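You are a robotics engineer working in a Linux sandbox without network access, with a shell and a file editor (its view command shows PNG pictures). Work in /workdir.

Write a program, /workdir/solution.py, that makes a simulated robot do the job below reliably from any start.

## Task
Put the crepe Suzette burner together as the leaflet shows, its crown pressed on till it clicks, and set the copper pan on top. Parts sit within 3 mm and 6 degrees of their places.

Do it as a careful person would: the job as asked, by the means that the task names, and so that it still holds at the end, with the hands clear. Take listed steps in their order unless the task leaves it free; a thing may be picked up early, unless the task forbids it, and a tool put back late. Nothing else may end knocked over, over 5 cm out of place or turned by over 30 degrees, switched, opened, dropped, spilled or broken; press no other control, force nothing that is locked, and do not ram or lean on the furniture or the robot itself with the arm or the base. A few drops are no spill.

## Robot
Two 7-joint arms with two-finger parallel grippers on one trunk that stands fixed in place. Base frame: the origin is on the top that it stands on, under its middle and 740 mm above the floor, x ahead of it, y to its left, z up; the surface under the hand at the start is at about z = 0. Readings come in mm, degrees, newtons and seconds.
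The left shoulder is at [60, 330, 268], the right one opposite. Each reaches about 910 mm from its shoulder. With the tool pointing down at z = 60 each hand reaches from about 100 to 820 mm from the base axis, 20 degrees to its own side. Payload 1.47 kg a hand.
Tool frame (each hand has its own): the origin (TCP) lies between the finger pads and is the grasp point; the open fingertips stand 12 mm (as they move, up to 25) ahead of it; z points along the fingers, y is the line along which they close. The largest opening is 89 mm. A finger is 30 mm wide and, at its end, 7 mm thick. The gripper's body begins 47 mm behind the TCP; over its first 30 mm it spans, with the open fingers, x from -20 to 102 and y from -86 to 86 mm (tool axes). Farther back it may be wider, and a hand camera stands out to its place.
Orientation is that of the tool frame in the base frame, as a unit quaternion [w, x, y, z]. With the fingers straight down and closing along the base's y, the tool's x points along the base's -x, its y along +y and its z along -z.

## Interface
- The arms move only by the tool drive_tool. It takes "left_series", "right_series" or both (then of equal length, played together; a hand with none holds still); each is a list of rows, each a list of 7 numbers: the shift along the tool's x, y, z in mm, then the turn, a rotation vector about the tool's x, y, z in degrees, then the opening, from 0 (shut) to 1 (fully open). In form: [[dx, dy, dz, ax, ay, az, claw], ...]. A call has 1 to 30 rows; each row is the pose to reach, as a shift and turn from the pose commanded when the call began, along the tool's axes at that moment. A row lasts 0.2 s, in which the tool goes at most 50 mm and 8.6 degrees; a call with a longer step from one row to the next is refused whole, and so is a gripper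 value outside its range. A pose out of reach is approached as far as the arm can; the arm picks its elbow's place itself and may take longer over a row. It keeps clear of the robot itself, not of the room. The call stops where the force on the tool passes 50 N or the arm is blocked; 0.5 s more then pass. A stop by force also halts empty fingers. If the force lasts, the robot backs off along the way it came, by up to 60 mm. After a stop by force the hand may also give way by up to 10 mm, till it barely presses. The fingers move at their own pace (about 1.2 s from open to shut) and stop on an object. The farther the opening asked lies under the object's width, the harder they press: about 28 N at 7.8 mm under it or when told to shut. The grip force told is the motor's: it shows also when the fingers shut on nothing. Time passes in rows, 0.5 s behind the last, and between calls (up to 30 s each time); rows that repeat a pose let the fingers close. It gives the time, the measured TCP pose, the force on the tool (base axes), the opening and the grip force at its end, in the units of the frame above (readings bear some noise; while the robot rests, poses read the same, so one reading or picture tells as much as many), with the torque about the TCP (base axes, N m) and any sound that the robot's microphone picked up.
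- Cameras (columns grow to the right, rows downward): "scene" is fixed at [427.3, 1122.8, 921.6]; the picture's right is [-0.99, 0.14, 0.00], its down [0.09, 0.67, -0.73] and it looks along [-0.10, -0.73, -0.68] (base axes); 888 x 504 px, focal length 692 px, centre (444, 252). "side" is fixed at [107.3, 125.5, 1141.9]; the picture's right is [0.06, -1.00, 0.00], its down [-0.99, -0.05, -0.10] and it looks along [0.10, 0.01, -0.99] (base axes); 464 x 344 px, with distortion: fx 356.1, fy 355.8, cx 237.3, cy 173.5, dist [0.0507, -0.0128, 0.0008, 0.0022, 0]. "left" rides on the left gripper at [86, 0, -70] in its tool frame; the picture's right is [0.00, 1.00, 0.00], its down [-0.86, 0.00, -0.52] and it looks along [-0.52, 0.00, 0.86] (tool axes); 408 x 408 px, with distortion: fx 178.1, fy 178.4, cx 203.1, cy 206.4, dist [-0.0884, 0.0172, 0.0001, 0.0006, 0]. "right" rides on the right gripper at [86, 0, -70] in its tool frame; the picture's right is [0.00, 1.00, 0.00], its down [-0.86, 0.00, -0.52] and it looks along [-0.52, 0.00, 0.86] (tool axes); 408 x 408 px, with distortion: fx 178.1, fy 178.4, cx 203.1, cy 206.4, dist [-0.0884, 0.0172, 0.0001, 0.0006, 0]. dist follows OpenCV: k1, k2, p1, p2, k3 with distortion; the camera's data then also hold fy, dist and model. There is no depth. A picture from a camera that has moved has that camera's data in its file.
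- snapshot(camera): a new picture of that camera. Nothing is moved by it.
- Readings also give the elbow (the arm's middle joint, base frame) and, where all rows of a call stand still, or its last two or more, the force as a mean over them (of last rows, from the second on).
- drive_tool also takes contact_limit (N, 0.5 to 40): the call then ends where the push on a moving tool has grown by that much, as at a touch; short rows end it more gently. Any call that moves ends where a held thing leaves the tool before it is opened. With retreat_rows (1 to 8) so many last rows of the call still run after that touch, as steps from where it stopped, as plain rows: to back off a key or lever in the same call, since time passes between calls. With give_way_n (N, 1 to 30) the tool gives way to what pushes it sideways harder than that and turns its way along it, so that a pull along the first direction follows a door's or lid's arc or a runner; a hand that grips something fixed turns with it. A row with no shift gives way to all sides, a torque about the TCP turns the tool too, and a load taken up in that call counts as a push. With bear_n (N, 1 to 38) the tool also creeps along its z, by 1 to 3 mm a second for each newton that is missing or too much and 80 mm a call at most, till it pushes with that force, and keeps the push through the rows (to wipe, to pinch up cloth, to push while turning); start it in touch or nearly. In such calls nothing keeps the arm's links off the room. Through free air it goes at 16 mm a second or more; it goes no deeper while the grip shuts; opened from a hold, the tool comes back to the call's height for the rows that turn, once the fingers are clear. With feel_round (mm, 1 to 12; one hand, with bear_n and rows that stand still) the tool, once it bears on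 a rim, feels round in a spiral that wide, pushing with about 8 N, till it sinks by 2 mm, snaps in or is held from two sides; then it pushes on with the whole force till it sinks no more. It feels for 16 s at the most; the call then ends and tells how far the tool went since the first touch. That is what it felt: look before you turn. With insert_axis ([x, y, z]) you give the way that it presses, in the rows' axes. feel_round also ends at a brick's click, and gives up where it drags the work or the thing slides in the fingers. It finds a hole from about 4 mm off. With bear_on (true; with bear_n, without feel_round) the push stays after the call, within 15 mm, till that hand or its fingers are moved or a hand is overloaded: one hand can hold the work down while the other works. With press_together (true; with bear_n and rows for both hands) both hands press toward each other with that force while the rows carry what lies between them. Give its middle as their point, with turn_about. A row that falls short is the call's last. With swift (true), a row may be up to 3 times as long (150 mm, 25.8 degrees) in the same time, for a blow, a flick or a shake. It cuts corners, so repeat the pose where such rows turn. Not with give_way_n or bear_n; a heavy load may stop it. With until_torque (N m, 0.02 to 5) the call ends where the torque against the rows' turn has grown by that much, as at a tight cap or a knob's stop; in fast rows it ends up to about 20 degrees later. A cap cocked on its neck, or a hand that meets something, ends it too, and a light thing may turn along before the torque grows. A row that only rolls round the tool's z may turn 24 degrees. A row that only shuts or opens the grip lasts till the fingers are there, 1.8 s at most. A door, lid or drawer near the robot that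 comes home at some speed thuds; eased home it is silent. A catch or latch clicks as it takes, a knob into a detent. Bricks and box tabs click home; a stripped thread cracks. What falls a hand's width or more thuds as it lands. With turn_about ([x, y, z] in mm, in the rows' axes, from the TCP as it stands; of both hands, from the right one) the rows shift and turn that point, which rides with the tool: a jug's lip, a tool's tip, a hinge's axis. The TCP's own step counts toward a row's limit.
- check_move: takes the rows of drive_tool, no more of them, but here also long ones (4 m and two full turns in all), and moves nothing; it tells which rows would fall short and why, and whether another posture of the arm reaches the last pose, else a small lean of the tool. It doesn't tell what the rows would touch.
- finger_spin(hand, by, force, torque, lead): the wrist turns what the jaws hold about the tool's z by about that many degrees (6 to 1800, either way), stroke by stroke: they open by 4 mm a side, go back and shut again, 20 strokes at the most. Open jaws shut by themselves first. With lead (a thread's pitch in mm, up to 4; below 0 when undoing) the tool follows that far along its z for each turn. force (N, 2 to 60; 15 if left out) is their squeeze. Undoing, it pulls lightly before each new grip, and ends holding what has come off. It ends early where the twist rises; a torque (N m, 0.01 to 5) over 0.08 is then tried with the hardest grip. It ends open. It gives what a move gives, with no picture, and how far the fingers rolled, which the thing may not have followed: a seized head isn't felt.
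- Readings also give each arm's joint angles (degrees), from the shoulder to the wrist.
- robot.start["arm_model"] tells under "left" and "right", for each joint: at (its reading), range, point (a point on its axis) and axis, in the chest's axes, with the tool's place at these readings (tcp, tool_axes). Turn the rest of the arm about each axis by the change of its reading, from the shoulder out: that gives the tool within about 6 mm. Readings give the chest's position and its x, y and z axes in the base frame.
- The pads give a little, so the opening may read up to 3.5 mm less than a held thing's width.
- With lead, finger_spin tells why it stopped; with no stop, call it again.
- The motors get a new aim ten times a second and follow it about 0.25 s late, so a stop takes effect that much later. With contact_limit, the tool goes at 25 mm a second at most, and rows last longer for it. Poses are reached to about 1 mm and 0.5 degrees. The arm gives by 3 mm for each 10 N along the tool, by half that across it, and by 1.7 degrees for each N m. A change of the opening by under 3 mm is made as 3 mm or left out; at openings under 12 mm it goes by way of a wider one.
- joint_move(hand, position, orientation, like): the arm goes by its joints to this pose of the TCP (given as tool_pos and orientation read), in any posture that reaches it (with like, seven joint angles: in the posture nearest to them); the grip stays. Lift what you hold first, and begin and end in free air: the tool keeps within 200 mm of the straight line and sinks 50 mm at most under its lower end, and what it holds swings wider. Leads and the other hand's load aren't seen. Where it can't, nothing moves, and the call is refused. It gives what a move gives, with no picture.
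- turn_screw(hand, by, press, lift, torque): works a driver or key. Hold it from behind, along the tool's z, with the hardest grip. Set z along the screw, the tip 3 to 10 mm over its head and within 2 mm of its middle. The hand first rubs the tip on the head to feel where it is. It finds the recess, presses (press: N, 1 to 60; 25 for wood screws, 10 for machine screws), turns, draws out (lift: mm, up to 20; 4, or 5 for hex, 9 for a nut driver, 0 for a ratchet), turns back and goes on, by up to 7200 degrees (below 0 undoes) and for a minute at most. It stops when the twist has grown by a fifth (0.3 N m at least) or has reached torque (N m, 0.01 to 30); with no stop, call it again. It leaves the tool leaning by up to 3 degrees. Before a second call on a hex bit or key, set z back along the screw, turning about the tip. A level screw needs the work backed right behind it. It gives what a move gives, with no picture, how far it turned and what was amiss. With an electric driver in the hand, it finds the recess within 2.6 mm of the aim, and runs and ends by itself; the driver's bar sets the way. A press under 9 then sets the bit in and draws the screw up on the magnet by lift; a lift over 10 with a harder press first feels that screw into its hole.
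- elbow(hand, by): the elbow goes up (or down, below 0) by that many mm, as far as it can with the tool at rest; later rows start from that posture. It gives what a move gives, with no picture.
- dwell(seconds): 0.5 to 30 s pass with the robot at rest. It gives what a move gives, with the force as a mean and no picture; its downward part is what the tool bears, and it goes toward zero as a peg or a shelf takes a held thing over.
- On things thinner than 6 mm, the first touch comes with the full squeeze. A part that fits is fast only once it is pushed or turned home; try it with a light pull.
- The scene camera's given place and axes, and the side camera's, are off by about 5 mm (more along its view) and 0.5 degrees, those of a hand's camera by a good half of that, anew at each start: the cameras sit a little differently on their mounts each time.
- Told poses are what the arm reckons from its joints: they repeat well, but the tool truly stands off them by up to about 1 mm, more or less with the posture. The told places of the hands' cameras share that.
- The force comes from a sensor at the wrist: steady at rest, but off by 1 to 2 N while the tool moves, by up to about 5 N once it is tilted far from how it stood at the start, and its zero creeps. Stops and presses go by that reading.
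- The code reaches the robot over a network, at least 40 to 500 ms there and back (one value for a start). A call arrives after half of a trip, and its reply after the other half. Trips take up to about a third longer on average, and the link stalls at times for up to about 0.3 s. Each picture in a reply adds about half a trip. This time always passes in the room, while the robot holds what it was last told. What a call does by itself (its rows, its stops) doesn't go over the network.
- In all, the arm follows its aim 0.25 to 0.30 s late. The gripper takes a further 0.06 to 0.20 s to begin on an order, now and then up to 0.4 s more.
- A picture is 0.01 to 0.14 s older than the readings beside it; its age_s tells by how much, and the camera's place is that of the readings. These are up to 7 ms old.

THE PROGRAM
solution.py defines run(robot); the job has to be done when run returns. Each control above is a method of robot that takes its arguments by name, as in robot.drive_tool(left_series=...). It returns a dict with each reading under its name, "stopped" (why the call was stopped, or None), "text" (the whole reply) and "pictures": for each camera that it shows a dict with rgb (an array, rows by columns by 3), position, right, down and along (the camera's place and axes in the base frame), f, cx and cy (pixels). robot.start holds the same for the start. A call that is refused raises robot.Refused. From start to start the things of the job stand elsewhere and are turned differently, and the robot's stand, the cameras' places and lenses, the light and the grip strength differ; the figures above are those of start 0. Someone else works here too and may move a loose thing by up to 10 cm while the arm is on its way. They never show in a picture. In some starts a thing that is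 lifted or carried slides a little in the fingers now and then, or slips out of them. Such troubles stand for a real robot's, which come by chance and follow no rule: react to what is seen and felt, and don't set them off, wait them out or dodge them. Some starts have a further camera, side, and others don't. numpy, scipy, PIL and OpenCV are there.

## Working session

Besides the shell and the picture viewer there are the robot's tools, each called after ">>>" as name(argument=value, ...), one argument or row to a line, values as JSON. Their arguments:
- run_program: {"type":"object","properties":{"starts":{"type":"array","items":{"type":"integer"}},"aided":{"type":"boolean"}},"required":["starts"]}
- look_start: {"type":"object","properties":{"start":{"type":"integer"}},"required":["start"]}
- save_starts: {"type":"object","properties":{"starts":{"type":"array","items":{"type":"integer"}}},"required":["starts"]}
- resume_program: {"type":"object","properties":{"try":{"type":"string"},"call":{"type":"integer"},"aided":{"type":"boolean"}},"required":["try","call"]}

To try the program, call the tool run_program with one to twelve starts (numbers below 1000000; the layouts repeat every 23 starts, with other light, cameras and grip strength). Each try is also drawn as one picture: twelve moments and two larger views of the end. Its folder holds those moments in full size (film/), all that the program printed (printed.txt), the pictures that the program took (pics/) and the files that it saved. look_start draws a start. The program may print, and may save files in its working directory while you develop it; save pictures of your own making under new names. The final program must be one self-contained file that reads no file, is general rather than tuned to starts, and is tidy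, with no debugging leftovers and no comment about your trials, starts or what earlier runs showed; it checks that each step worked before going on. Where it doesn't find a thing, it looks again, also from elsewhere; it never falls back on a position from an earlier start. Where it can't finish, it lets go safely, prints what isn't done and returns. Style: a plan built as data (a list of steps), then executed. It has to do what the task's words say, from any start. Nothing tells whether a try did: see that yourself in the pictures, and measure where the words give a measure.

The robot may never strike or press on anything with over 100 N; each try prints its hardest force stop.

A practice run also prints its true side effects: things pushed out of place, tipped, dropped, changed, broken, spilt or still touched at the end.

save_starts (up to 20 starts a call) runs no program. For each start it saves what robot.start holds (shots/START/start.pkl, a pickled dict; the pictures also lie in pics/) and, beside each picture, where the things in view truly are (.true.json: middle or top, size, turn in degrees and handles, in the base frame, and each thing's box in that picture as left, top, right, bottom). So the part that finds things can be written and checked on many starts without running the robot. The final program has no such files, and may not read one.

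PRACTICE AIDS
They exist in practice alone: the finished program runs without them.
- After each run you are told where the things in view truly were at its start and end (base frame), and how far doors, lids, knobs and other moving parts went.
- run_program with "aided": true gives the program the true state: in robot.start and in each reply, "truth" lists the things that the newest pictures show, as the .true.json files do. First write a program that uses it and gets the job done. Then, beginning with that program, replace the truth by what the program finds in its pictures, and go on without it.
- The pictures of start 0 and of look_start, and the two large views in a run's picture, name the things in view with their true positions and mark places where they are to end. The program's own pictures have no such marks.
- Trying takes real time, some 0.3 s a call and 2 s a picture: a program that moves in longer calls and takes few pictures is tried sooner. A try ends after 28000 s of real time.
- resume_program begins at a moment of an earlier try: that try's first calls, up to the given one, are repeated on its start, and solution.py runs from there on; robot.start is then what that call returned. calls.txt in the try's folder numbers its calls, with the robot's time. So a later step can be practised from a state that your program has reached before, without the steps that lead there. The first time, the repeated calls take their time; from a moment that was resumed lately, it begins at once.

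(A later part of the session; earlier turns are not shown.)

```bash
cd /workdir; cat src/a_geom.py src/b_arm.py
```

```text
from contextlib import suppress
from copy import copy
from dataclasses import dataclass, replace
from functools import cached_property
from itertools import cycle, product
from typing import Callable

import cv2
import numpy as np
from scipy.fft import fft2, ifft2, next_fast_len
from scipy.optimize import least_squares
from scipy.sparse.csgraph import dijkstra
from scipy.spatial.transform import Rotation

# ----------------------------------------------------------------------------
# Geometry. Lengths are in mm, angles in degrees, poses are 4 x 4 matrices.
# ----------------------------------------------------------------------------

X, Y, Z = 0, 1, 2


def spin(axis, degrees):
    """Rotation matrices about one coordinate axis."""
    angle = np.radians(np.asarray(degrees, float))
    i, j = ((1, 2), (2, 0), (0, 1))[axis]
    matrix = np.zeros(angle.shape + (3, 3))
    matrix[..., axis, axis] = 1
    matrix[..., i, i] = matrix[..., j, j] = np.cos(angle)
    matrix[..., j, i] = np.sin(angle)
    matrix[..., i, j] = -np.sin(angle)
    return matrix


def frame(position=(0, 0, 0), rotation=np.eye(3)):
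    pose = np.zeros(np.shape(position)[:-1] + (4, 4))
    pose[..., :3, :3], pose[..., :3, 3], pose[..., 3, 3] = rotation, position, 1
    return pose


def shift(x=0.0, y=0.0, z=0.0):
    return frame((x, y, z))


def turn(axis, degrees):
    return frame(rotation=spin(axis, degrees))


def upright(x, y, z=0.0, yaw=0.0):
    return frame((x, y, z), spin(Z, yaw))


def inverse(pose):
    return frame(-pose[:3, :3].T @ pose[:3, 3], pose[:3, :3].T)


def carry(pose, points):
    return np.asarray(points, float) @ pose[:3, :3].T + pose[:3, 3]


def from_twist(twist):
    """The pose for a shift and a rotation vector."""
    return frame(twist[..., :3], Rotation.from_rotvec(twist[..., 3:], degrees=True).as_matrix())


def to_twist(pose):
    return np.r_[pose[:3, 3], Rotation.from_matrix(pose[:3, :3]).as_rotvec(degrees=True)]


def wrap(degrees, period=360):
    return (np.asarray(degrees) + period / 2) % period - period / 2


def heading(vector):
    return float(np.degrees(np.arctan2(vector[1], vector[0])))


def yaw_of(pose):
    return heading(pose[:3, X])


def lean_of(pose):
    return float(np.degrees(np.arccos(np.clip(pose[Z, Z], -1, 1))))


def length(vectors):
    return np.linalg.norm(vectors, axis=-1)


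def between(values, low, high):
    return (values > low) & (values < high)


@dataclass
class Block:
    """A box with rounded upright edges that stands on its pose; a cylinder is all rounding."""

    pose: np.ndarray
    height: float
    radius: float = 0.0
    half_x: float = 0.0
    half_y: float = 0.0
    bore: float = 0.0
    trust: float = 1.0       # gaps count so many times over where the block's place is known closely
    least: float = -np.inf   # no gap counts as less, for a place that is only better avoided

    def placed(self, pose, trust=1.0):
        return replace(self, pose=pose @ self.pose, trust=trust)

    def distance(self, points):
        x, y, z = np.moveaxis((points - self.pose[:3, 3]) @ self.pose[:3, :3], -1, 0)
        beside = corner_distance(abs(x) - self.half_x, abs(y) - self.half_y) - self.radius
        if self.bore:
            beside = np.maximum(beside, self.bore - np.hypot(x, y))
        return corner_distance(beside, np.maximum(-z, z - self.height))

    def balls(self):
        """Balls (x, y, z, radius) that roughly fill a block that is no wider than long."""
        radius = self.radius + self.half_y
        inset = min(radius / 2, self.height / 2)
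        return placed_balls(self.pose, np.array([
            (x, 0, z, radius) for x in np.arange(-self.half_x, self.half_x + 1, 22.0)
            for z in np.arange(inset, self.height - inset + 1, 20.0)]))


def placed_balls(pose, balls):
    return np.c_[carry(pose, balls[:, :3]), balls[:, 3]]


def corner_distance(a, b):
    """Signed distance from the quadrant in which both a and b are negative."""
    return np.hypot(np.maximum(a, 0), np.maximum(b, 0)) + np.minimum(np.maximum(a, b), 0)


# ----------------------------------------------------------------------------
# The arms: kinematics, bulk and paths through free air
# ----------------------------------------------------------------------------

UPPER_ARM = np.array([52.5, 0, 293.0])
FOREARM = np.array([-77.5, 0, 342.5])
WRIST_TO_TCP = np.array([-76.0, 0, 247.0])
FINGERS_DOWN = frame(rotation=np.diag([-1.0, 1, -1]))
CAMERA = shift(86, 0, -70) @ turn(Y, -31.15) @ turn(Z, 90)
FULL_GAP = 89.0
JOINT_WEIGHT = np.array([1, 1, 0.7, 0.8, 0.5, 0.5, 0.2])
EASY_JOINTS = ((-130, -95, -60, 30, -80, 10, -100), (130, 95, 60, 165, 80, 150, 100))  # where detours may lead
PATH_SEARCHES = ((25, 50), (13, 120), (5, 500))  # the margins that a way should keep, and the tries with each
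CARRY_MARGIN = 20.0
MOST_AZIMUTH = 150.0    # no arm swings round behind its shoulder
OWN_MARGIN = 5.0        # added where an arm comes near itself
FINGERTIP_GRACE = 18.0  # fingertips may come this much nearer to the table
CARRY_HEIGHTS = (15, 45, 80, 120, 165)

# Balls (link, x, y, z, radius) that cover the left arm; the right one is its mirror image.
LINK_BALLS = np.array([
    (1, 0, -60, 0, 60), (1, 0, -52, 70, 60), (1, 0, -15, 130, 58), (1, 0, 0, 190, 55),
    (2, 25, 0, 245, 55), (2, 52, 0, 293, 58),
    (3, 0, 72, 0, 60), (3, -62, 70, 45, 62), (3, -77, 30, 110, 60), (3, -77, 0, 170, 52),
    (4, 0, 20, -120, 50), (4, 0, 55, -60, 46), (4, 0, 55, 0, 50),
    (5, 0, 0, 0, 50), (5, -76, 0, -5, 52), (5, -76, 0, 40, 48), (5, -76, 0, 85, 48)])
UPPER_BALLS, LOWER_BALLS = slice(0, 4), slice(10, None)

# The pole that stands between the arms.
POLE = [Block(shift(), 50, radius=52), Block(shift(), 110, radius=25),
        Block(shift(-20, 0, 83), 28, radius=20, half_x=77, half_y=13),
        Block(shift(0, 0, 105) @ turn(Y, -15.3), 760, radius=24),
        Block(shift(-60, 0, 780), 200, radius=60, half_x=130)]
FENCE = Block(shift(-1100), 2000, half_x=1000)  # no arm crosses over behind the pole


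def finger_reach(gap):
    """How far the fingertips stand ahead of the TCP at this opening."""
    return np.sqrt(55**2 - (gap / 2 - 8.9) ** 2) - 30


def gripper_balls(gap):
    """Balls (x, y, z, radius) in the tool frame that cover the gripper and its camera."""
    y, z = gap / 2, finger_reach(gap)
    finger = [(x, y + 4, z - back, 5) for x in (-10, 0, 10) for back in (5, 15, 25)]
    finger += [(x, y + 10, z - 36, 10) for x in (-6, 6)]
    linkage = [(0, y + 18, z - 48, 16), (0, y + 25, z - 61, 19), (0, y / 2 + 32, -72, 22)]
    side = np.array(finger + linkage + [(0, 33, -68, 29), (0, 24, -100, 37), (0, 48, -155, 15)])
    middle = [(0, 0, -68, 29), (0, 0, -135, 45), (-40, 0, -90, 22), (-40, 0, -112, 22),
              (98, 0, -82, 22), (72, 0, -100, 13), (50, 0, -116, 13)]
    return np.vstack([side, side * (1, -1, 1, 1), middle])


def effort(turns):
    """How much it takes to turn the joints by these angles."""
    return length(turns * JOINT_WEIGHT)


def passage(start, goal, step=1.5):
    return np.linspace(start, goal, int(effort(goal - start) / step) + 2)


def grow(tree, target, free):
    """Extend a tree, a list of ways from its root, towards a posture. Gives the new way, if it gets anywhere."""
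    way = tree[effort(np.array([way[-1] for way in tree]) - target).argmin()]
    postures = passage(way[-1], target)
    reached = np.cumprod(free(postures)).sum()
    if reached < min(5, len(postures)):
        return None
    tree.append(way + [target if reached == len(postures) else postures[reached * 3 // 4]])
    return tree[-1]


def shortened(way, free):
    """The way without the postures that can be left out."""
    for index in range(len(way) - 1, 1, -1):
        if free(passage(way[0], way[index])).all():
            return way[:1] + shortened(way[index:], free)
    return way[:1] + shortened(way[1:], free) if way else way


def cheapest(nodes, costs, free):
    """The cheapest free way from the first of some postures to the second, or None. Cost 0 means no leg.

    Legs are tested only when they lie on the way; those next to a blocked one become dearer.
    """
    checked = set()
    while len(checked) < 800:
        before = dijkstra(costs, indices=1, return_predecessors=True)[1]
        route = [0]
        while route[-1] > 1 or len(route) == 1:
            route.append(before[route[-1]])
        if route[-1] < 0:
            break
        fresh = [leg for leg in zip(route, route[1:]) if leg not in checked]
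        if not fresh:
            return list(nodes[route])
        for a, b in fresh:
            checked |= {(a, b), (b, a)}
            if not free(passage(nodes[a], nodes[b])).all():
                costs[a, b] = costs[b, a] = 0
                costs[[a, b]] *= 1.2
                costs[:, [a, b]] *= 1.2
    return None


class Arm:
    """The geometry of one arm. Joint angles come singly or as rows."""

    def __init__(self, name, start):
        model = start["arm_model"][name]
        self.shoulder = np.add(start["chest position"], model["point"][0])
        self.side = np.sign(self.shoulder[Y])
        self.sense = np.where(np.arange(7) % 2, 1, model["axis"][0][Z])
        self.low, self.high = np.array(model["range"]).T
        self.low[0], self.high[0] = -MOST_AZIMUTH, MOST_AZIMUTH
        foot = shift(*self.shoulder[:2])
        self.column = [Block(foot, 20, radius=64), Block(foot, 325, radius=52),
                       Block(foot @ shift(-60), 90, radius=10, half_x=30, half_y=25)]
        self.pedestal = self.column + [Block(foot, 160, radius=64), Block(foot, 92, radius=20, half_x=72, half_y=25)]
        self.shoulder_room = Block(foot @ shift(z=205), 200, radius=120)

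    def links(self, joints):
        """The place and the axes of each link; the last one is the tool."""
        angles = np.asarray(joints, float) * self.sense
        place = np.broadcast_to(self.shoulder, angles.shape[:-1] + (3,))
        axes, links = np.eye(3), []
        for index, offset in enumerate((None, None, None, UPPER_ARM, FOREARM, None, WRIST_TO_TCP)):
            if offset is not None:
                place = place + axes @ offset
            axes = axes @ spin(Y if index % 2 else Z, angles[..., index] + 180 * (index == 6))
            links.append((place, axes))
        return links

    def tool(self, joints):
        return frame(*self.links(joints)[-1])

    def balls(self, joints, tool_balls):
        """Centres and radii of the balls that cover the arm and what rides on its tool."""
        links = self.links(joints)
        groups = [LINK_BALLS[LINK_BALLS[:, 0] == index, 1:4] * (1, self.side, 1) for index in range(6)]
        centres = [place[..., None, :] + group @ np.swapaxes(axes, -1, -2)
                   for (place, axes), group in zip(links, groups + [tool_balls[:, :3]])]
        return np.concatenate(centres, -2), np.r_[LINK_BALLS[:, 4], tool_balls[:, 3]]

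    def gaps(self, joints, tool_balls, room):
        """How near the arm comes to the table, to itself and to each of the room's blocks."""
        centres, radii = self.balls(joints, tool_balls)
        lower = centres[..., LOWER_BALLS, :]
        own = length(lower[..., None, :] - centres[..., None, UPPER_BALLS, :]) - radii[UPPER_BALLS]
        own = np.min([own.min(-1)] + [block.distance(lower) for block in self.pedestal], 0)
        gaps = [centres[..., Z] - radii + np.where(radii <= 10, FINGERTIP_GRACE, 0),
                own - radii[LOWER_BALLS] - OWN_MARGIN]
        gaps += [np.maximum((block.distance(centres) - radii) * block.trust, block.least) for block in room]
        return np.stack([gap.min(-1) for gap in gaps], -1)

    def clearance(self, joints, tool_balls, room):
        return self.gaps(joints, tool_balls, room).min(-1)

    def postures(self, pose):
        """Joint angles that put the tool there, sampled along the elbow's free swing."""
        axes = pose[:3, :3] * (-1, -1, 1)
        away = axes.T @ (pose[:3, 3] - self.shoulder)
        j7 = wrap(heading((-away[X], away[Y])) + np.arange(-180, 180, 3.0))
        wrist_axes = axes @ spin(Z, -j7)
        span = pose[:3, 3] - wrist_axes @ WRIST_TO_TCP - self.shoulder
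        upper, fore = length(UPPER_ARM), length(FOREARM)
        with np.errstate(invalid="ignore"):
            j4 = np.degrees(np.arccos((length(span) ** 2 - upper**2 - fore**2) / (2 * upper * fore))
                            + np.arctan2(*UPPER_ARM[::2]) - np.arctan2(*FOREARM[::2]))
            by_elbow = spin(Y, -j4) @ UPPER_ARM + FOREARM
            by_wrist = np.einsum("nji,nj->ni", wrist_axes, span)
            roll = np.degrees(np.arcsin(-by_wrist[:, Y] / by_elbow[:, X]))
        found = []
        for j5 in (roll, wrap(180 - roll)):
            j6 = wrap(np.degrees(np.arctan2(by_elbow[:, X] * np.cos(np.radians(j5)), by_elbow[:, Z])
                                 - np.arctan2(by_wrist[:, X], by_wrist[:, Z])))
            ball = wrist_axes @ spin(Y, -j6) @ spin(Z, -j5) @ spin(Y, -j4)
            for way in (1, -1):
                j1 = np.degrees(np.arctan2(way * ball[:, 1, 2], way * ball[:, 0, 2]))
                j2 = np.degrees(way * np.arccos(np.clip(ball[:, 2, 2], -1, 1)))
                j3 = np.degrees(np.arctan2(way * ball[:, 2, 1], -way * ball[:, 2, 0]))
                found.append(np.stack([j1, j2, j3, j4, j5, j6, j7], 1))
        joints = np.concatenate(found) * self.sense
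        return joints[between(joints, self.low + 4, self.high - 4).all(1)]

    def strain(self, joints):
        """How awkward postures are: twisted, straight at elbow or wrist, or near the joints' ends."""
        spare = np.minimum(joints - self.low, self.high - joints)
        return ((joints[..., 2] / 45) ** 2 + (joints[..., 4] / 70) ** 2 + (joints[..., 6] / 200) ** 2
                + ((np.maximum(22 - spare, 0) / 10) ** 2).sum(-1)
                + (np.maximum(68 - joints[..., 3], 0) / 8) ** 2
                + (np.maximum(20 - abs(joints[..., 5]), 0) / 10) ** 2)

    def nearest(self, pose, joints):
        """The posture for this pose that lies closest to the given one, if there is any."""
        found = self.postures(pose)
        return found[effort(found - joints).argmin()] if len(found) else None

    def freedom(self, ends, tool_balls, room, margin):
        """A test of postures on a way between two ends: they keep a margin, as far as the ends allow."""
        at_ends = self.gaps(ends, tool_balls, room)

        def free(joints):
            needed = (at_ends - 3 + 0.7 * effort(joints[:, None] - ends)[..., None]).min(1)
            return (self.gaps(joints, tool_balls, room) > np.minimum(needed, margin)).all(1)

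        return free

    def path(self, start, goal, tool_balls, room):
        """Postures to pass through from start to goal in free air, both included, or None."""
        ends, chance = np.array([start, goal]), np.random.default_rng(0)
        low, high = np.min([*ends, EASY_JOINTS[0]], 0), np.max([*ends, EASY_JOINTS[1]], 0)

        def aim(nearby):
            if chance.random() < 0.4:
                return chance.normal(nearby, 9 / JOINT_WEIGHT)
            back, out = chance.uniform((-10, -30), (45, 30))
            middle = start + chance.random() * (goal - start) + (0, -back, 0, -out, 0, back + out, 0)
            return chance.normal(middle, chance.uniform(0, 15) / JOINT_WEIGHT)

        for margin, rounds in PATH_SEARCHES:
            free = self.freedom(ends, tool_balls, room, margin)
            trees = [[start]], [[goal]]
            for count in range(rounds):
                tree, other = trees if count % 2 else trees[::-1]
                target = aim(tree[chance.integers(len(tree))][-1]) if count else goal
                branch = grow(tree, np.clip(target, low, high) if count else goal, free)
                meeting = branch and grow(other, branch[-1], free)
                if meeting and np.allclose(meeting[-1], branch[-1]):
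                    way = branch + meeting[::-1]
                    return shortened(way if count % 2 else way[::-1], free)
        return None

    def low_path(self, guide, tool_balls, room):
        """Short legs near a path through free air that keep a load level and close above the table."""
        guide = np.vstack([passage(a, b, 7)[:-1] for a, b in zip(guide, guide[1:])] + guide[-1:])
        end, chance = self.tool(guide[-1]), np.random.default_rng(0)
        on_table = end[Z, 3] - (carry(end, tool_balls[:, :3])[:, Z] - tool_balls[:, 3]).min()
        nodes = [guide[0], guide[-1], *guide[1:-1]]
        for posture in chance.choice(np.vstack([guide, passage(guide[0], guide[-1], 10)]), 300):
            tool = self.tool(posture)
            place = chance.normal(tool[:2, 3], chance.uniform(20, 100))
            axes = spin(Z, chance.normal(yaw_of(tool @ inverse(end)), 10)) @ end[:3, :3]
            nodes += [self.nearest(frame([*place, on_table + height], axes), posture) for height in CARRY_HEIGHTS]
        nodes = np.array([node for node in nodes if node is not None])
        free = self.freedom(nodes[:2], tool_balls, room, CARRY_MARGIN)
        nodes = nodes[free(nodes)]
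        tools, efforts = self.tool(nodes), effort(nodes[:, None] - nodes)
        risks = np.maximum(tools[:, Z, 3] - on_table, 0) / 30 + 40 * (1 - tools[:, Z, :3] @ end[Z, :3])
        short = (length(tools[:, None, :3, 3] - tools[:, :3, 3]) < 140) & (efforts < 35)
        return cheapest(nodes, short * (efforts + 5) * (1 + np.add.outer(risks, risks)), free)
```

```bash
cd /workdir; cat src/c_parts.py
```

```text
# ----------------------------------------------------------------------------
# The things on the table. Each has its own frame, with z = 0 under its foot.
# ----------------------------------------------------------------------------

EDGE_STEP = 2.0
EDGE, DARK, WARM, INK = "edge", "dark", "warm", "ink"
UPRIGHT = np.eye(4)


def circle(radius, z, x=0.0, y=0.0, arc=(0, 360)):
    """Edge samples: rows of a point and the edge's direction there."""
    count = round(np.radians(arc[1] - arc[0]) * radius / EDGE_STEP)
    angle = np.radians(arc[0] + (np.arange(count) + 0.5) / count * (arc[1] - arc[0]))
    cos, sin = np.cos(angle), np.sin(angle)
    return np.c_[x + radius * cos, y + radius * sin, z + 0 * angle, -sin, cos, 0 * angle]


def line(start, end, step=EDGE_STEP):
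    span = np.subtract(end, start, dtype=float)
    count = max(2, round(length(span) / step))
    share = np.arange(1, count + 1)[:, None] / (count + 1)
    return np.c_[start + share * span, np.tile(span / length(span), (count, 1))]


def rings(radii, z, x=0.0, y=0.0):
    return np.vstack([circle(radius, z, x, y) for radius in radii])


def stripes(x0, x1, ys, z):
    return np.vstack([line((x0, y, z), (x1, y, z)) for y in ys])


def plate(outline, half):
    """The edges of a plate with this outline in x and z."""
    sides = [line((a[0], y, a[1]), (b[0], y, b[1])) for a, b in zip(outline, outline[1:]) for y in (-half, half)]
    corners = [line((x, -half, z), (x, half, z), 1.0) for x, z in dict.fromkeys(outline)]
    return np.vstack(sides + corners)


def box(x0, x1, half, z0, z1):
    return plate([(x0, z0), (x0, z1), (x1, z1), (x1, z0), (x0, z0)], half)


def moved(pose, edges):
    return np.c_[carry(pose, edges[:, :3]), edges[:, 3:] @ pose[:3, :3].T]


@dataclass
class Grasp:
    tool: np.ndarray    # the tool's pose in the part's frame
    width: float
    opening: float
    cost: float
    inset: float = 0.0  # so much of the way in and out goes along the fingers

    @property
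    def release(self):
        return min(self.opening, self.width + 12)

    def balls(self, gap):
        """The gripper's bulk at the grasp and on its way there along the fingers."""
        balls = gripper_balls(gap)
        return np.vstack([balls, balls - (0, 0, self.inset, 0)]) if self.inset else balls


def pinches(place, width, opening, tilts=(0, 15, -15, 30, -30, 45, -45), cost=0.0):
    """Grasps whose fingertips reach down to `place` and close along its y, upright or leaning."""
    grasps = []
    for tilt in tilts:
        lean = np.sin(np.radians(tilt))
        tool = place @ shift(z=(15 - 20 * abs(lean)) * abs(lean)) @ turn(Y, tilt) @ turn(Z, 180) @ FINGERS_DOWN
        tool = tool @ shift(-20 * lean, 0, -finger_reach(width))
        grasps.append(Grasp(tool, width, opening, cost + abs(tilt) / 12 + (tilt < 0)))
    return grasps


@dataclass(eq=False)
class Shape:
    name: str
    edges: np.ndarray
    solid: Callable      # solid(x, y, z) is true inside the thing
    bulk: list           # blocks that enclose it
    marks: list = ()     # (kind, level samples, weight): what it is known by from afar
    drums: list = ()     # upright cylinders as blocks, whose outline depends on the view
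    period: float = 360  # it is the same after a turn by so much; 0 if it is round
    grasps: list = ()
    lookalikes: list = ()  # poses in which it looks nearly the same
    sides: list = ()       # poses in which it comes to lie if it falls over
    side_marks: list = ()  # what it is known by when it lies flat

    def attitude(self, pose):
        """The way of resting on the table, upright or on a side, that is nearest to this pose."""
        return max([UPRIGHT, *self.sides], key=lambda attitude: attitude[Z, :3] @ pose[Z, :3])

    def propped(self, pose):
        """Whether in this pose it would be lying on something other than the table."""
        stand = pose @ inverse(self.attitude(pose))
        return lean_of(stand) > 5 or stand[Z, 3] > 5

    def outline(self, eye):
        """Its edges for an eye at this place in its frame."""
        edges = [self.edges]
        for drum in self.drums:
            towards = carry(inverse(drum.pose), eye)[:2]
            if length(towards) > drum.radius:
                aside = np.degrees(np.arccos(drum.radius / length(towards)))
                side = line((drum.radius + 0.01, 0, 0), (drum.radius + 0.01, 0, drum.height))
                edges += [moved(drum.pose @ turn(Z, heading(towards) + way * aside), side) for way in (-1, 1)]
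        return np.vstack(edges)


def rolling(radius):
    """The sides of a round thing."""
    return [shift(z=radius) @ turn(X, 90)]


def joined(members):
    """One shape made of several (shape, pose); the first gives it its name."""
    def solid(*coordinates):
        points = np.stack(coordinates, -1)
        return np.any([shape.solid(*np.moveaxis(carry(inverse(pose), points), -1, 0)) for shape, pose in members], 0)

    return replace(members[0][0], solid=solid,
                   edges=np.vstack([moved(pose, shape.edges) for shape, pose in members]),
                   drums=[drum.placed(pose) for shape, pose in members for drum in shape.drums])


def base_shape():
    """The post with its notch stands towards -y."""
    post = [plate([(x * 14.5, 16), (x * 9.6, 71.8)], 7.35) for x in (-1, 1)]
    post.append(plate([(-4.55, 64.8), (4.55, 64.8)], 7.35))
    steps = [circle(*step) for step in ((84.8, 1.8), (84.8, 12), (80.9, 16), (56.1, 16), (53.4, 24),
                                        (31.1, 24), (31.1, 32.2), (27.3, 32.2))]

    def solid(x, y, z):
        r = np.hypot(x, y)
        body = z < np.interp(r, [53.4, 56, 56.05, 80.9, 84.7, 84.75], [24, 22, 16, 16, 12, -99])
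        top = np.interp(abs(x), [4.55, 7.6, 9.6, 14.5, 14.6], [64.8, 71.8, 71.8, 16, -99])
        return (z > 1.8) & (body | between(r, 27.3, 31.1) & (z < 32.2) | between(y, -69.8, -55.1) & (z < top))

    return Shape(
        "burner base", np.vstack(steps + [moved(shift(0, -62.45), np.vstack(post))]), solid,
        bulk=[Block(shift(), 16, 85), Block(shift(), 24, 56), Block(shift(), 32, 31, bore=26),
              Block(shift(0, -62.5), 72, half_x=12, half_y=7.5)],
        marks=[(EDGE, circle(84.8, 10), 0.3), (DARK, rings((45, 75), 16), 0.3), (WARM, circle(29, 32), 0.2),
               (WARM, rings((3, 6), 62, 0, -62), 0.1), (WARM, rings((3, 6), 32, 0, -62), 0.1)],
        grasps=[grasp for yaw in (60, 90, 120, 240, 270, 300) for grasp in
                pinches(upright(0, 0, 25.5, yaw), 62.2, 80, [0])])


def cup_shape():
    def solid(x, y, z):
        r = np.hypot(x, y)
        return (r < 25) & between(z, 0, np.where(r > 21.85, 36, 4))

    return Shape(
        "fuel cup", np.vstack([rings((25, 21.85), 36), circle(25, 0), circle(21.85, 4)]), solid,
        bulk=[Block(shift(), 36, 25)],
        marks=[(EDGE, circle(25, 36), 0.4), (EDGE, circle(21.85, 36), 0.6), (EDGE, circle(23, 3), 0.3),
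               (WARM, rings((5, 12, 19), 36), -1.0)],
        drums=[Block(shift(z=2), 33, 25)], period=0, grasps=pinches(shift(z=12), 50, 70), sides=rolling(25))


def wick_shape():
    def solid(x, y, z):
        return between(z, 0, np.interp(np.hypot(x, y), [5.2, 6.95, 7, 20.9, 21], [54, 51, 26, 26, -99]))

    return Shape(
        "wick block", np.vstack([rings((21, 7), 26), circle(21, 1.5), circle(5.2, 54)]), solid,
        bulk=[Block(shift(), 26, 21), Block(shift(), 54, 7)],
        marks=[(EDGE, circle(21, 26), 0.5), (EDGE, circle(21, 3), 0.3), (WARM, rings((2, 4), 36), 0.25),
               (WARM, rings((2, 4), 46), 0.25), (WARM, rings((17, 26), 26), -0.5)],
        drums=[Block(shift(z=3), 22, 21), Block(shift(z=27), 24, 7)],
        period=0, grasps=pinches(shift(z=35), 14, 34), sides=rolling(21))


def crown_shape():
    def solid(x, y, z):
        return between(np.hypot(x, y), 7.8, 29) & between(z, 0, 14)

    return Shape(
        "burner crown", np.vstack([rings((29, 7.8), 14), circle(29, 0)]), solid,
        bulk=[Block(shift(), 14, 29)],
        marks=[(EDGE, circle(29, 14), 0.5), (EDGE, circle(7.8, 14), 0.15), (WARM, rings((13, 19, 25), 14), 0.45),
               (WARM, rings((39, 45), 14), -0.6)],
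        drums=[Block(shift(z=1), 12, 29)], period=0, grasps=pinches(shift(z=2.5), 58, 78))


def regulator_shape():
    """The disc lies at the origin and the arm runs along x."""
    edges = [circle(25, z, arc=(10, 350)) for z in (0, 3.1)] + [stripes(26, 83, (-3.7, 3.7), z) for z in (0, 3.1)]
    edges += [circle(2.54, 3.1, *(spin(Z, angle) @ (18.57, 0, 0))[:2]) for angle in range(0, 360, 30)]
    edges += [rings((11.57, 7.64), 11), circle(11.57, 3.1), box(84.1, 119.7, 7.7, 0, 14)]

    def solid(x, y, z):
        r = np.hypot(x, y)
        return ((between(r, 7.64, 25) | between(x, 20, 90) & (abs(y) < 3.7)) & between(z, 0, 3.1)
                | between(r, 7.64, 11.57) & between(z, 0, 11)
                | between(x, 84.1, 119.7) & (abs(y) < 7.7) & between(z, 0, 14))

    grasps = pinches(upright(100, 0, 3, 180), 16, 36) + pinches(upright(100, 0, 3, 0), 16, 36, cost=4)
    for yaw in (0, 45, 135, 180, 225, 315):
        grasps += pinches(upright(0, 0, 4.8, yaw), 23.1, 40, cost=4 + 2 * between(yaw, 90, 270))
    return Shape(
        "flame regulator", np.vstack(edges), solid,
        bulk=[Block(shift(), 3, 25), Block(shift(), 11, 11.6), Block(shift(55), 3, half_x=35, half_y=4),
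              Block(shift(102), 14, half_x=18, half_y=7.7)],
        marks=[(EDGE, circle(25, 3), 0.35), (EDGE, stripes(28, 82, (-3.7, 3.7), 3), 0.3),
               (EDGE, stripes(86, 118, (-8.5, 8.5), 10), 0.2), (DARK, stripes(88, 116, (-4, 0, 4), 10), 0.4),
               (DARK, stripes(70, 135, (-24, 24), 10), -0.4), (WARM, rings((12, 20), 3), -0.4)],
        grasps=grasps)


NOTCHES = (90, -30, 210)


def guard_shape():
    """The window faces -y, as the base's post does."""
    edges = []
    for radius in (57, 60):
        front = -np.sqrt(radius**2 - 15**2)
        edges += [circle(radius, 0, arc=(-73, 253)), circle(radius, 62, arc=(-103, -77))]
        edges += [line((x, front, 0), (x, front, 62)) for x in (-15, 15)]
        edges += [circle(radius, 84, arc=(angle + 5, angle + 115)) for angle in NOTCHES]
    notch = moved(shift(0, -58.33), plate([(-4.5, 84), (-4.5, 70), (4.5, 70), (4.5, 84)], 1.5))
    edges += [moved(turn(Z, angle + 90), notch) for angle in NOTCHES]

    def solid(x, y, z):
        in_notch = (abs(wrap(np.degrees(np.arctan2(y, x)) - 90, 120)) < 4.55) & (z > 70)
        in_window = (abs(x) < 15) & (y < 0) & (z < 62)
        return between(np.hypot(x, y), 57, 60) & between(z, 0, 84) & ~in_notch & ~in_window

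    grasps = [grasp for angle in NOTCHES for offset in (30, 60, 90) for way in (90, -90)
              for grasp in pinches(turn(Z, angle + offset) @ upright(57.7, 0, 60, way), 5, 26, (0, 15, -15, 45, -45))]
    return Shape(
        "wind guard", np.vstack(edges), solid,
        bulk=[Block(shift(), 84, 60, bore=57)],
        marks=[(EDGE, rings((56.5, 60.5), 84), 0.5), (WARM, circle(58.5, 76), 0.35), (WARM, circle(58.5, 32), 0.35)],
        drums=[Block(shift(z=2), 81, 60)], grasps=grasps, lookalikes=[turn(Z, 120), turn(Z, 240)],
        sides=rolling(60))


def support_shape():
    """The slot that straddles the guard's wall lies at the origin, the tall tip towards x."""
    outline = [(-14.6, 0), (-14.6, 16), (-34.6, 30.3), (-34.6, 42.2), (17.5, 42.2), (22.5, 49),
               (29, 49), (29, 32.3), (14.6, 16), (14.6, 0)]

    def solid(x, y, z):
        top = np.interp(x, [17.5, 22.5], [42.2, 49])
        bottom = np.interp(x, [-34.6, -14.6, -14.5, 14.5, 14.6, 29], [30.3, 16, 0, 0, 16, 32.3])
        return (abs(y) < 3.95) & between(x, -34.6, 29) & between(z, bottom, top)

    grasps = pinches(upright(21, 0, 24, 180), 8, 22) + pinches(upright(-22, 0, 25, 0), 8, 22, cost=0.5)
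    grasps += [grasp for yaw in (0, 180) for grasp in pinches(upright(0, 0, 33, yaw), 8, 22, cost=4)]
    sides = {way: shift(z=4) @ turn(X, 90 * way) @ shift(z=-30) for way in (1, -1)}
    for way, facing in product(sides, (1, -1)):
        towards_top = facing * np.array([45, 35, 55, 15, 0, -15])
        lying = pinches(upright(-2.8, -7 * way, 1, -90 * way * facing), 63.6, 80, towards_top, cost=5)
        lying += pinches(upright(-5, 8.9 * way, 1, 90 - 90 * facing), 42.2, 54, (0, 15, -15), cost=5)
        grasps += [replace(grasp, tool=inverse(sides[way]) @ grasp.tool) for grasp in lying]
    on_edge = [turn(Y, angle) @ shift(-x, 0, -z)
               for angle, x, z in ((66, 14.6, 0), (-56.6, -14.6, 0), (186.8, 22.5, 49))]
    edges = plate(outline, 4)
    around = np.vstack([line((-46, 0, z), (41, 0, z), 3) for z in range(-10, 60, 3)])
    inside = solid(*around[:, :3].T)
    return Shape(
        "pan support", edges, solid,
        bulk=[Block(shift(-3, 0, 16), 30, half_x=32, half_y=4), Block(shift(), 16, half_x=15, half_y=4)],
        marks=[(EDGE, stripes(-33, 27, (-4, 4), 42), 0.4), (DARK, stripes(-32, 26, (-1, 1), 38), 0.5),
               (DARK, stripes(-50, 45, (-24, 24), 38), -0.7)],
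        grasps=grasps, lookalikes=[shift(-5) @ turn(Z, 180)], sides=[*sides.values(), *on_edge],
        side_marks=[(EDGE, edges[edges[:, Y] == 4] * (1, 0, 1, 1, 1, 1), 0.5), (DARK, around[inside], 0.7),
                    (DARK, around[~inside], -0.8)])


SLOTS = [shift(0, y, 4) for y in (-45, 0, 45)]


def rack_shape():
    def solid(x, y, z):
        return (abs(x) < 30) & (abs(y) < 65) & between(z, 0, 16)

    edges = box(-30, 30, 65, 0, 16)
    return Shape(
        "slotted block", edges, solid,
        bulk=[Block(shift(), 16, half_x=30, half_y=65)],
        marks=[(EDGE, edges[edges[:, Z] == 16], 0.6), (WARM, stripes(-26, 26, (-59, -22, 22, 59), 16), 0.6),
               (WARM, stripes(-26, 26, (-80, 80), 16), -0.3), (DARK, stripes(-24, 24, (-45, 0, 45), 38), 0.2),
               (DARK, stripes(-60, 60, (-90, 90), 16), -0.2)],
        period=180)


def pan_shape():
    """The bowl lies at the origin and the handle runs along x."""
    handle = [(91, 23.3), (111.1, 35), (200, 42.6), (200, 34.1), (111.1, 25.7), (95, 18.7)]

    def solid(x, y, z):
        r = np.hypot(x, y)
        return ((r < 89.8) & (z > 0.2) & between(z - np.interp(r, [68.8, 88.3], [2, 26.6]), -2.2, -0.2)
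                | (abs(y) < 7) & between(x, 89, 200)
                & between(z - np.interp(x, [91, 111, 200], [23.3, 35, 42.6]), -8.2, -0.2))

    on_wall = shift(76, 0, 9.8) @ turn(Y, 39.8)
    grasps = [replace(grasp, inset=34) for angle in range(20, 341, 16) for way in (90, -90) for grasp in
              pinches(turn(Z, angle) @ on_wall @ turn(Z, way), 3, 12, [0], 6 - 6 * np.cos(np.radians(angle)))]
    return Shape(
        "copper pan", np.vstack([rings((90, 88.35), 26.65), circle(68.8, 2), circle(69.75, 0), plate(handle, 7.35)]),
        solid,
        bulk=[Block(shift(), 28, 90), Block(shift(145, 0, 20), 24, half_x=55, half_y=7.4)],
        marks=[(EDGE, circle(89.8, 26), 0.45), (EDGE, circle(69, 3), 0.3),
               (WARM, stripes(105, 195, (-3, 3), 36), 0.35)],
        grasps=grasps)


def leaflet_shape():
    """A board that leans back towards y, with three rows of drawings on it and a wall behind it."""
    sheet = shift(0, -94) @ turn(X, 62.5)

    def printed(middles, half, up):
        return moved(sheet, np.vstack([line((x - half, up, 0), (x + half, up, 0), 4) for x in middles]))

    def solid(x, y, z):
        return (abs(x) < 210) & (y < 45) & between(z, 0, (y + 93) * 1.9)

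    rules = [printed([0], 205, up) for up in (0, 90, 178, 265, 297)]
    columns = [moved(sheet, line((x, 92, 0), (x, 265, 0), 4)) for x in (-210, -100, 0, 100, 210)]
    wall = Block(shift(0, 610), 2000, half_x=3000, half_y=500)
    odds_and_ends = Block(shift(0, 50), 140, half_x=3000, half_y=70, least=8)
    drawings, paper = (-150, -50, 50, 145), (-100, 0, 100)
    return Shape(
        "leaflet", np.vstack(rules + columns), solid,
        bulk=[Block(sheet @ shift(0, 150, -100), 102, half_x=212, half_y=152), wall, odds_and_ends],
        marks=[(INK, printed(drawings, 22, 195), 0.35), (INK, printed(paper, 12, 228), -0.3),
               (INK, printed(drawings, 20, 114), 0.35), (INK, printed(paper, 16, 114), -0.35),
               (INK, printed((-117, 82), 20, 40), 0.3), (INK, printed((-178, -45, 0, 25), 18, 40), -0.35)])


BASE, CUP, WICK, CROWN, REGULATOR = base_shape(), cup_shape(), wick_shape(), crown_shape(), regulator_shape()
GUARD, SUPPORT, RACK, PAN = guard_shape(), support_shape(), rack_shape(), pan_shape()
LEAFLET = leaflet_shape()
```

```bash
cd /workdir; cat src/e_reach.py src/f_hand.py; cat src/h_hold.py
```

```text
# ----------------------------------------------------------------------------
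# Choosing how an arm takes a part and sets it down
# ----------------------------------------------------------------------------

@dataclass
class Stance:
    cost: float
    tool: np.ndarray    # the tool's pose at the foot of an upright stroke
    joints: np.ndarray  # the posture at its top


def crowding(clearance):
    return np.where(clearance < 3, np.inf, (np.maximum(22 - clearance, 0) / 8) ** 2)


def upstroke(arm, tool, rise, joints):
    """The postures in which the tool rises from a pose, by a height or a vector, if the arm follows without a jump."""
    stroke = [joints]
    for offset in np.linspace(0, rise if np.ndim(rise) else (0, 0, rise), 4)[1:]:
        joints = arm.nearest(frame(offset) @ tool, stroke[-1])
        if joints is None or abs(joints - stroke[-1]).max() > 28:
            return None
        stroke.append(joints)
    return np.array(stroke)


def stance(arm, tool, rise, balls, room, limit=np.inf, like=None):
    """The best way to work an upright stroke that ends at this pose, if one costs less than limit."""
    options = arm.postures(tool)
    costs = arm.strain(options)
    if like is not None:
        wrist_flips = options[:, 5] * like[5] < 0
        costs = costs + effort(options - like) / 60 + 5 * wrist_flips
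    order = np.argsort(costs)[:120:3]
    order = order[costs[order] < limit]
    if not len(order):
        return None
    costs = costs[order] + crowding(arm.clearance(options[order], balls, room))
    for best in np.argsort(costs)[:3]:
        stroke = upstroke(arm, tool, rise, options[order[best]]) if costs[best] < limit else None
        if stroke is not None:
            along = arm.strain(stroke) + crowding(arm.clearance(stroke, balls, room))
            cost = costs[best] + along.max() - along[0]
            return Stance(cost, tool, stroke[-1]) if cost < limit else None
    return None


def best_stance(arm, tools, rise, balls, room, limit=np.inf, like=None):
    best = None
    for tool in tools if limit > 0 else ():
        best = stance(arm, tool, rise, balls, room, best.cost if best else limit, like) or best
    return best


def turns_of(shape, pose):
    """All the poses that come to the same for this shape."""
    return [pose @ turn(Z, yaw) for yaw in np.arange(0, 360, shape.period or 15)]


# ----------------------------------------------------------------------------
# The hands
# ----------------------------------------------------------------------------

OTHER_POSTURE = 40.0  # joints that lie further than this from those asked for belong to another posture


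class Trouble(Exception):
    """Something did not go as it should have."""


class Lost(Trouble):
    """A thing is not where it was thought to be."""

    def __init__(self, thing):
        super().__init__(f"the {thing.shape.name} is not where it was")
        self.thing = thing


class Thing:
    """A shape that stands on the table or rides on a bearer: another thing or a hand."""

    def __init__(self, shape, pose, bearer=None):
        self.shape, self.bearer = shape, bearer
        self.pose = pose
        self.fitted = False

    @property
    def pose(self):
        return self.bearer.pose @ self.local if self.bearer else self.local

    @pose.setter
    def pose(self, pose):
        self.local = inverse(self.bearer.pose) @ pose if self.bearer else pose

    def ride_on(self, bearer):
        pose, self.bearer = self.pose, bearer
        self.pose = pose


class Hand:
    """One arm with its gripper, as the robot's controls move it."""

    def __init__(self, robot, name):
        self.robot, self.name = robot, name
        self.arm = Arm(name, robot.start)
        self.mount = None
        self.load, self.load_gap = None, 0.0
        self.opening = FULL_GAP
        self.free_height = 0.0   # the height at which it last left the free air
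        self.heard = ""
        self.play = np.eye(4)
        self.read(robot.start)

    @property
    def pose(self):
        return self.reading @ self.play

    def read(self, reply):
        w, *vector = reply[f"{self.name}_orientation"]
        self.reading = frame(reply[f"{self.name}_tool_pos"], Rotation.from_quat([*vector, w]).as_matrix())
        self.joints = np.array(reply[f"{self.name}_joint angles"])
        self.gap = reply[f"{self.name}_finger_gap"]
        self.heard += reply.get("heard") or ""

    def follow_camera(self, picture):
        """Reckon the tool's pose from its camera's, which takes in the joints' play."""
        self.play = inverse(self.reading) @ camera_pose(picture) @ inverse(CAMERA)

    def command(self, control, **arguments):
        """Call one of the robot's controls. Gives the reason why it was stopped, if it was."""
        reply = control(**arguments)
        self.read(reply)
        if self.load and (self.gap < self.load_gap / 2 or "left the tool" in (reply["stopped"] or "")):
            thing, self.load = self.load, None
            thing.ride_on(None)
            raise Lost(thing)
        return reply["stopped"]

    def balls(self):
        """Balls in the tool frame that cover the gripper and its load."""
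        if not self.load:
            return gripper_balls(self.gap)
        points = carry(self.load.local, self.load.shape.edges[:, :3])
        points = points[np.unique(points // 20, axis=0, return_index=True)[1]]
        return np.vstack([gripper_balls(self.gap), np.c_[points, np.full(len(points), 3)]])

    def glide(self, target, pace=20.0, **options):
        """Move the tool straight to a pose, by `pace` mm a row."""
        twist = to_twist(inverse(self.pose) @ target)
        count = int(np.clip(np.ceil(max(length(twist[:3]) / pace, length(twist[3:]) / 5)), 1, 29))
        rows = [[*(twist * min(row / count, 1)).tolist(), self.opening / FULL_GAP] for row in range(1, count + 2)]
        self.command(self.robot.drive_tool, **{f"{self.name}_series": rows}, **options)

    def rise(self, height):
        self.glide(shift(z=height) @ self.pose, 12 if self.load else 20)

    def withdraw(self):
        """Go straight back up into the free air."""
        if self.pose[Z, 3] < self.free_height - 5:
            self.rise(self.free_height - self.pose[Z, 3])

    def grip(self, opening):
        self.opening = opening
        self.glide(self.pose)

    def swing(self, goal):
        """Go straight through joint space, in legs that the controller accepts. Tells whether it took this posture."""
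        poses = self.arm.tool(np.linspace(self.joints, goal, 21))
        places = poses[:, :3, 3]
        bow = length(places - np.linspace(places[0], places[-1], 21)).max()
        if bow < 100 and places[:, Z].min() > places[[0, -1], Z].min() - 30:
            *vector, w = Rotation.from_matrix(poses[-1, :3, :3]).as_quat().tolist()
            try:
                stopped = self.command(self.robot.joint_move, hand=self.name, position=places[-1].tolist(),
                                       orientation=[w, *vector], like=goal.tolist())
            except self.robot.Refused as refusal:
                if abs(goal - self.joints).max() < 15:
                    raise Trouble(f"the {self.name} arm cannot go on: {refusal}") from None
            else:
                if stopped:
                    raise Trouble(f"the {self.name} arm was stopped: {stopped}")
                return effort(self.joints - goal) < OTHER_POSTURE
        return self.swing((self.joints + goal) / 2) and self.swing(goal)

    def follow(self, path):
        """Pass through these postures into the free air. Tells whether the arm has kept to them."""
        kept = all(self.swing(posture) for posture in path[1:])
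        if kept:
            self.free_height = self.pose[Z, 3]
        return kept


# ----------------------------------------------------------------------------
# Handling a part
# ----------------------------------------------------------------------------

HIGH = 110.0        # a hand comes to a part from this far above
LIFT = 28.0         # and lifts it this high before it carries it off
CLOSE_LOOK = 45.0   # the last look at a part is taken from this far above its grasp
HOME = 5.0          # a part that stops no higher than this over its place has gone in
MOST_SWING = 15.0   # a part that has turned further in the fingers is set down and taken anew
# Spreads of a held part (y between the fingers, z downwards): as it was, sunk, slid and swung, prying them apart.
FAST, SUNK = (0.03, 0.3, 0.03, 0.5, 0.04, 0.5), (0.4, 0.3, 4, 0.5, 1, 0.5)
SWUNG, PRYING = (4.5, 0.3, 4.5, 0.5, 6, 0.5), (2, 1, 2, 4, 3, 2)
NUDGES = [(0, 0.9), (0, -0.9), (1.5, 0), (-1.5, 0), (3, 0), (-3, 0), (0, 1.8), (0, -1.8), (4.5, 0), (-4.5, 0)]


@dataclass
class Hold:
    """One hand's dealings with one part, from taking it to letting it go."""

    cell: Cell
    hand: Hand
    part: Thing
    grasp: Grasp
    take: Stance
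    put: Stance
    cost: float
    released: np.ndarray = None  # the tool's pose when it let go

    @classmethod
    def easiest(cls, cell, parts, places, hover, failed, most):
        """The hand, part and grasp that make for the easiest reach at both ends, if there are any."""
        best = None
        for part, hand in product(parts, cell.hands):
            room = cell.room(hand, part, close=True)
            for grasp in sorted(part.shape.grasps, key=lambda grasp: grasp.cost):
                cost = grasp.cost + 2 * (hand.mount is None) + sum(
                    3 + 5 * (earlier.grasp is grasp) for earlier in failed if earlier.hand is hand)
                limit = (best.cost if best else most) - cost
                take = best_stance(hand.arm, [pose @ grasp.tool for pose in turns_of(part.shape, part.pose)],
                                   HIGH, grasp.balls(grasp.opening), room, limit)
                put = take and best_stance(hand.arm, [pose @ grasp.tool for pose in places],
                                           hover, grasp.balls(grasp.release), room, limit - take.cost, take.joints)
                if put:
                    best = cls(cell, hand, part, grasp, take, put, cost + take.cost + put.cost)
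        return best

    @property
    def goal(self):
        return self.put.tool @ inverse(self.grasp.tool)

    def seize(self):
        """Go to the part, look at it twice on the way down, and shut the fingers on it."""
        cell, hand, part, grasp = self.cell, self.hand, self.part, self.grasp
        cell.calibrate(hand)
        if hand.mount is None:
            raise Trouble(f"the {hand.name} hand cannot look at anything from enough sides")
        if not part.shape.period:
            part.pose = self.take.tool @ inverse(grasp.tool)
        cell.make_way(hand, [self.take, self.put])
        hand.grip(grasp.opening)
        cell.travel(hand, self.take.joints)
        views = [cell.look(hand.name)]
        cell.measure(part.bearer or part, views, level(4, 3))
        cell.check_around(part, views[0])
        back = shift(z=-grasp.inset)
        if not grasp.inset:
            back = frame(CLOSE_LOOK * (part.pose @ grasp.tool)[Z, :3] * (1, 0, 1))
        hand.glide(part.pose @ grasp.tool @ back, contact_limit=TOUCH)
        views.append(cell.look(hand.name))
        cell.measure(part, views[1:], level(1.5, 1.5))
        cell.measure(part, views, level(1, 1))
        hand.glide(part.pose @ grasp.tool, contact_limit=TOUCH)
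        if length((hand.pose - part.pose @ grasp.tool)[:3, 3]) < 4:
            hand.grip(0)
            if abs(hand.gap - grasp.width) < 3.5:
                return
            hand.grip(grasp.opening)
        hand.glide(hand.pose @ back)
        raise Trouble(f"the fingers have missed the {part.shape.name}")

    def slide(self, offset):
        """Draw the part along the table, let it go and see where it has come to. The arm lags under the drag."""
        hand, part = self.hand, self.part
        held, asked = inverse(hand.pose) @ part.pose, hand.pose[:3, 3]
        goal = asked + offset
        for _ in range(3):
            short = goal - hand.pose[:3, 3]
            if length(short) > 3:
                hand.glide(frame(short) @ hand.pose, pace=2)
                asked = asked + short
        part.pose = hand.pose @ held
        hand.glide(frame(hand.pose[:3, 3] - asked) @ hand.pose, pace=2)
        hand.grip(self.grasp.opening)
        hand.withdraw()
        self.cell.measure(part, [self.cell.look(hand.name)], level(6, 4))

    def take_up(self):
        hand, part = self.hand, self.part
        self.seize()
        part.ride_on(hand)
        part.local[Y, 3] = inverse(self.grasp.tool)[Y, 3]
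        hand.load, hand.load_gap = part, hand.gap
        self.look()
        hand.rise(LIFT)
        self.look()

    def look(self):
        """Take a view, and see from it how the part lies in the fingers: it may have swung or slid."""
        hand, part = self.hand, self.part
        view = self.cell.look(hand.name)
        pivot = hand.pose @ shift(z=finger_reach(hand.gap) - 10) @ turn(Y, heading(-hand.pose[Z, [Z, X]]))

        def match(spread, sunk=0):
            pose = frame(sunk * pivot[:3, Z]) @ part.pose
            return fit(part.shape, pose, [view], spread, self.cell.screens(part), pivot)

        fits = [match(FAST), match(SUNK), max(match(SWUNG, sunk) for sunk in (0, 9, 18)), match(PRYING)]
        if max(fits).score > SURE:
            part.pose = plainest(fits).pose
        elif fits[0].extent > 100:
            raise Trouble(f"it does not show how the {part.shape.name} lies in the fingers")
        return view

    def set_down(self, place, hover, poise):
        """Carry the part over a place, line it up and lower it. Tells whether it went home."""
        cell, hand, part, grasp = self.cell, self.hand, self.part, self.grasp
        put = best_stance(hand.arm, [pose @ inverse(part.local) for pose in turns_of(part.shape, place.pose)], hover,
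                          grasp.balls(grasp.release), cell.room(hand, close=True), 2 * FAIR_COST, hand.joints)
        if put is None and length((place.pose - self.goal)[:3, 3]) < 10:
            put = self.put
        if put is None:
            raise Trouble(f"the {hand.name} hand cannot reach the place")
        self.put, held, turned = put, part.local, turn(Z, yaw_of(inverse(place.pose) @ put.tool @ part.local))

        def aim(height, nudge=(0, 0)):
            return shift(z=height) @ place.pose @ shift(*nudge) @ turned @ inverse(part.local)

        def look(spread):
            view = self.look()
            if length(to_twist(inverse(held) @ part.local)[3:]) > MOST_SWING:
                raise Trouble(f"the {part.shape.name} has swung round in the fingers")
            if place.bearer:
                cell.measure(place.bearer, [view], spread)

        cell.make_way(hand, [put])
        cell.convey(hand, put.joints)
        look(level(3, 2, SAG))
        for _ in range(3):
            hand.glide(aim(poise), contact_limit=TOUCH)
            look(level(1, 0.7, SAG))
            if length(to_twist(inverse(hand.pose) @ aim(poise))) < 1.5:
                break
        lowest, middle, nudges = np.inf, np.zeros(2), []
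        nudge = middle
        while True:
            hand.glide(aim(-6, nudge), pace=3, contact_limit=TOUCH)
            self.look()
            height = part.pose[Z, 3] - place.pose[Z, 3]
            if height < lowest - 3:
                lowest, middle, nudges = height, nudge, list(NUDGES)
            if height < HOME or height > poise - 2 or not nudges:
                return height < HOME
            nudge = middle + nudges.pop(0)
            hand.glide(aim(height + 4, nudge), pace=3)

    def lower(self):
        """Bring the part straight down till it rests on something."""
        hand = self.hand
        height = carry(self.part.pose, self.part.shape.edges[:, :3])[:, Z].min()
        hand.glide(shift(z=-height - 6) @ hand.pose, pace=5, contact_limit=TOUCH)

    def let_go(self, bearer):
        hand, grasp = self.hand, self.grasp
        self.part.ride_on(bearer)
        hand.load, self.released = None, hand.pose
        hand.grip(grasp.release)
        if grasp.inset:
            hand.glide(hand.pose @ shift(z=-grasp.inset))

    def nudge_to(self, pose):
        """Take the part again just as it was let go, and draw it a little way to a pose. Tells whether it could."""
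        cell, hand, part, grasp = self.cell, self.hand, self.part, self.grasp
        if self.released is None or length((self.released - part.pose @ grasp.tool)[:3, 3]) > 12:
            return False
        cell.travel(hand, self.put.joints)
        cell.anchored(part.bearer, [cell.look(hand.name)])
        for back in (grasp.inset, 0):
            hand.glide(self.released @ shift(z=-back), contact_limit=TOUCH)
        reached = length((hand.pose - self.released)[:3, 3]) < 4
        if reached:
            hand.grip(0)
            held = inverse(hand.pose) @ part.pose
            hand.glide(pose @ inverse(held), pace=1, contact_limit=TOUCH)
            part.pose = hand.pose @ held
        self.let_go(part.bearer)
        return reached
```

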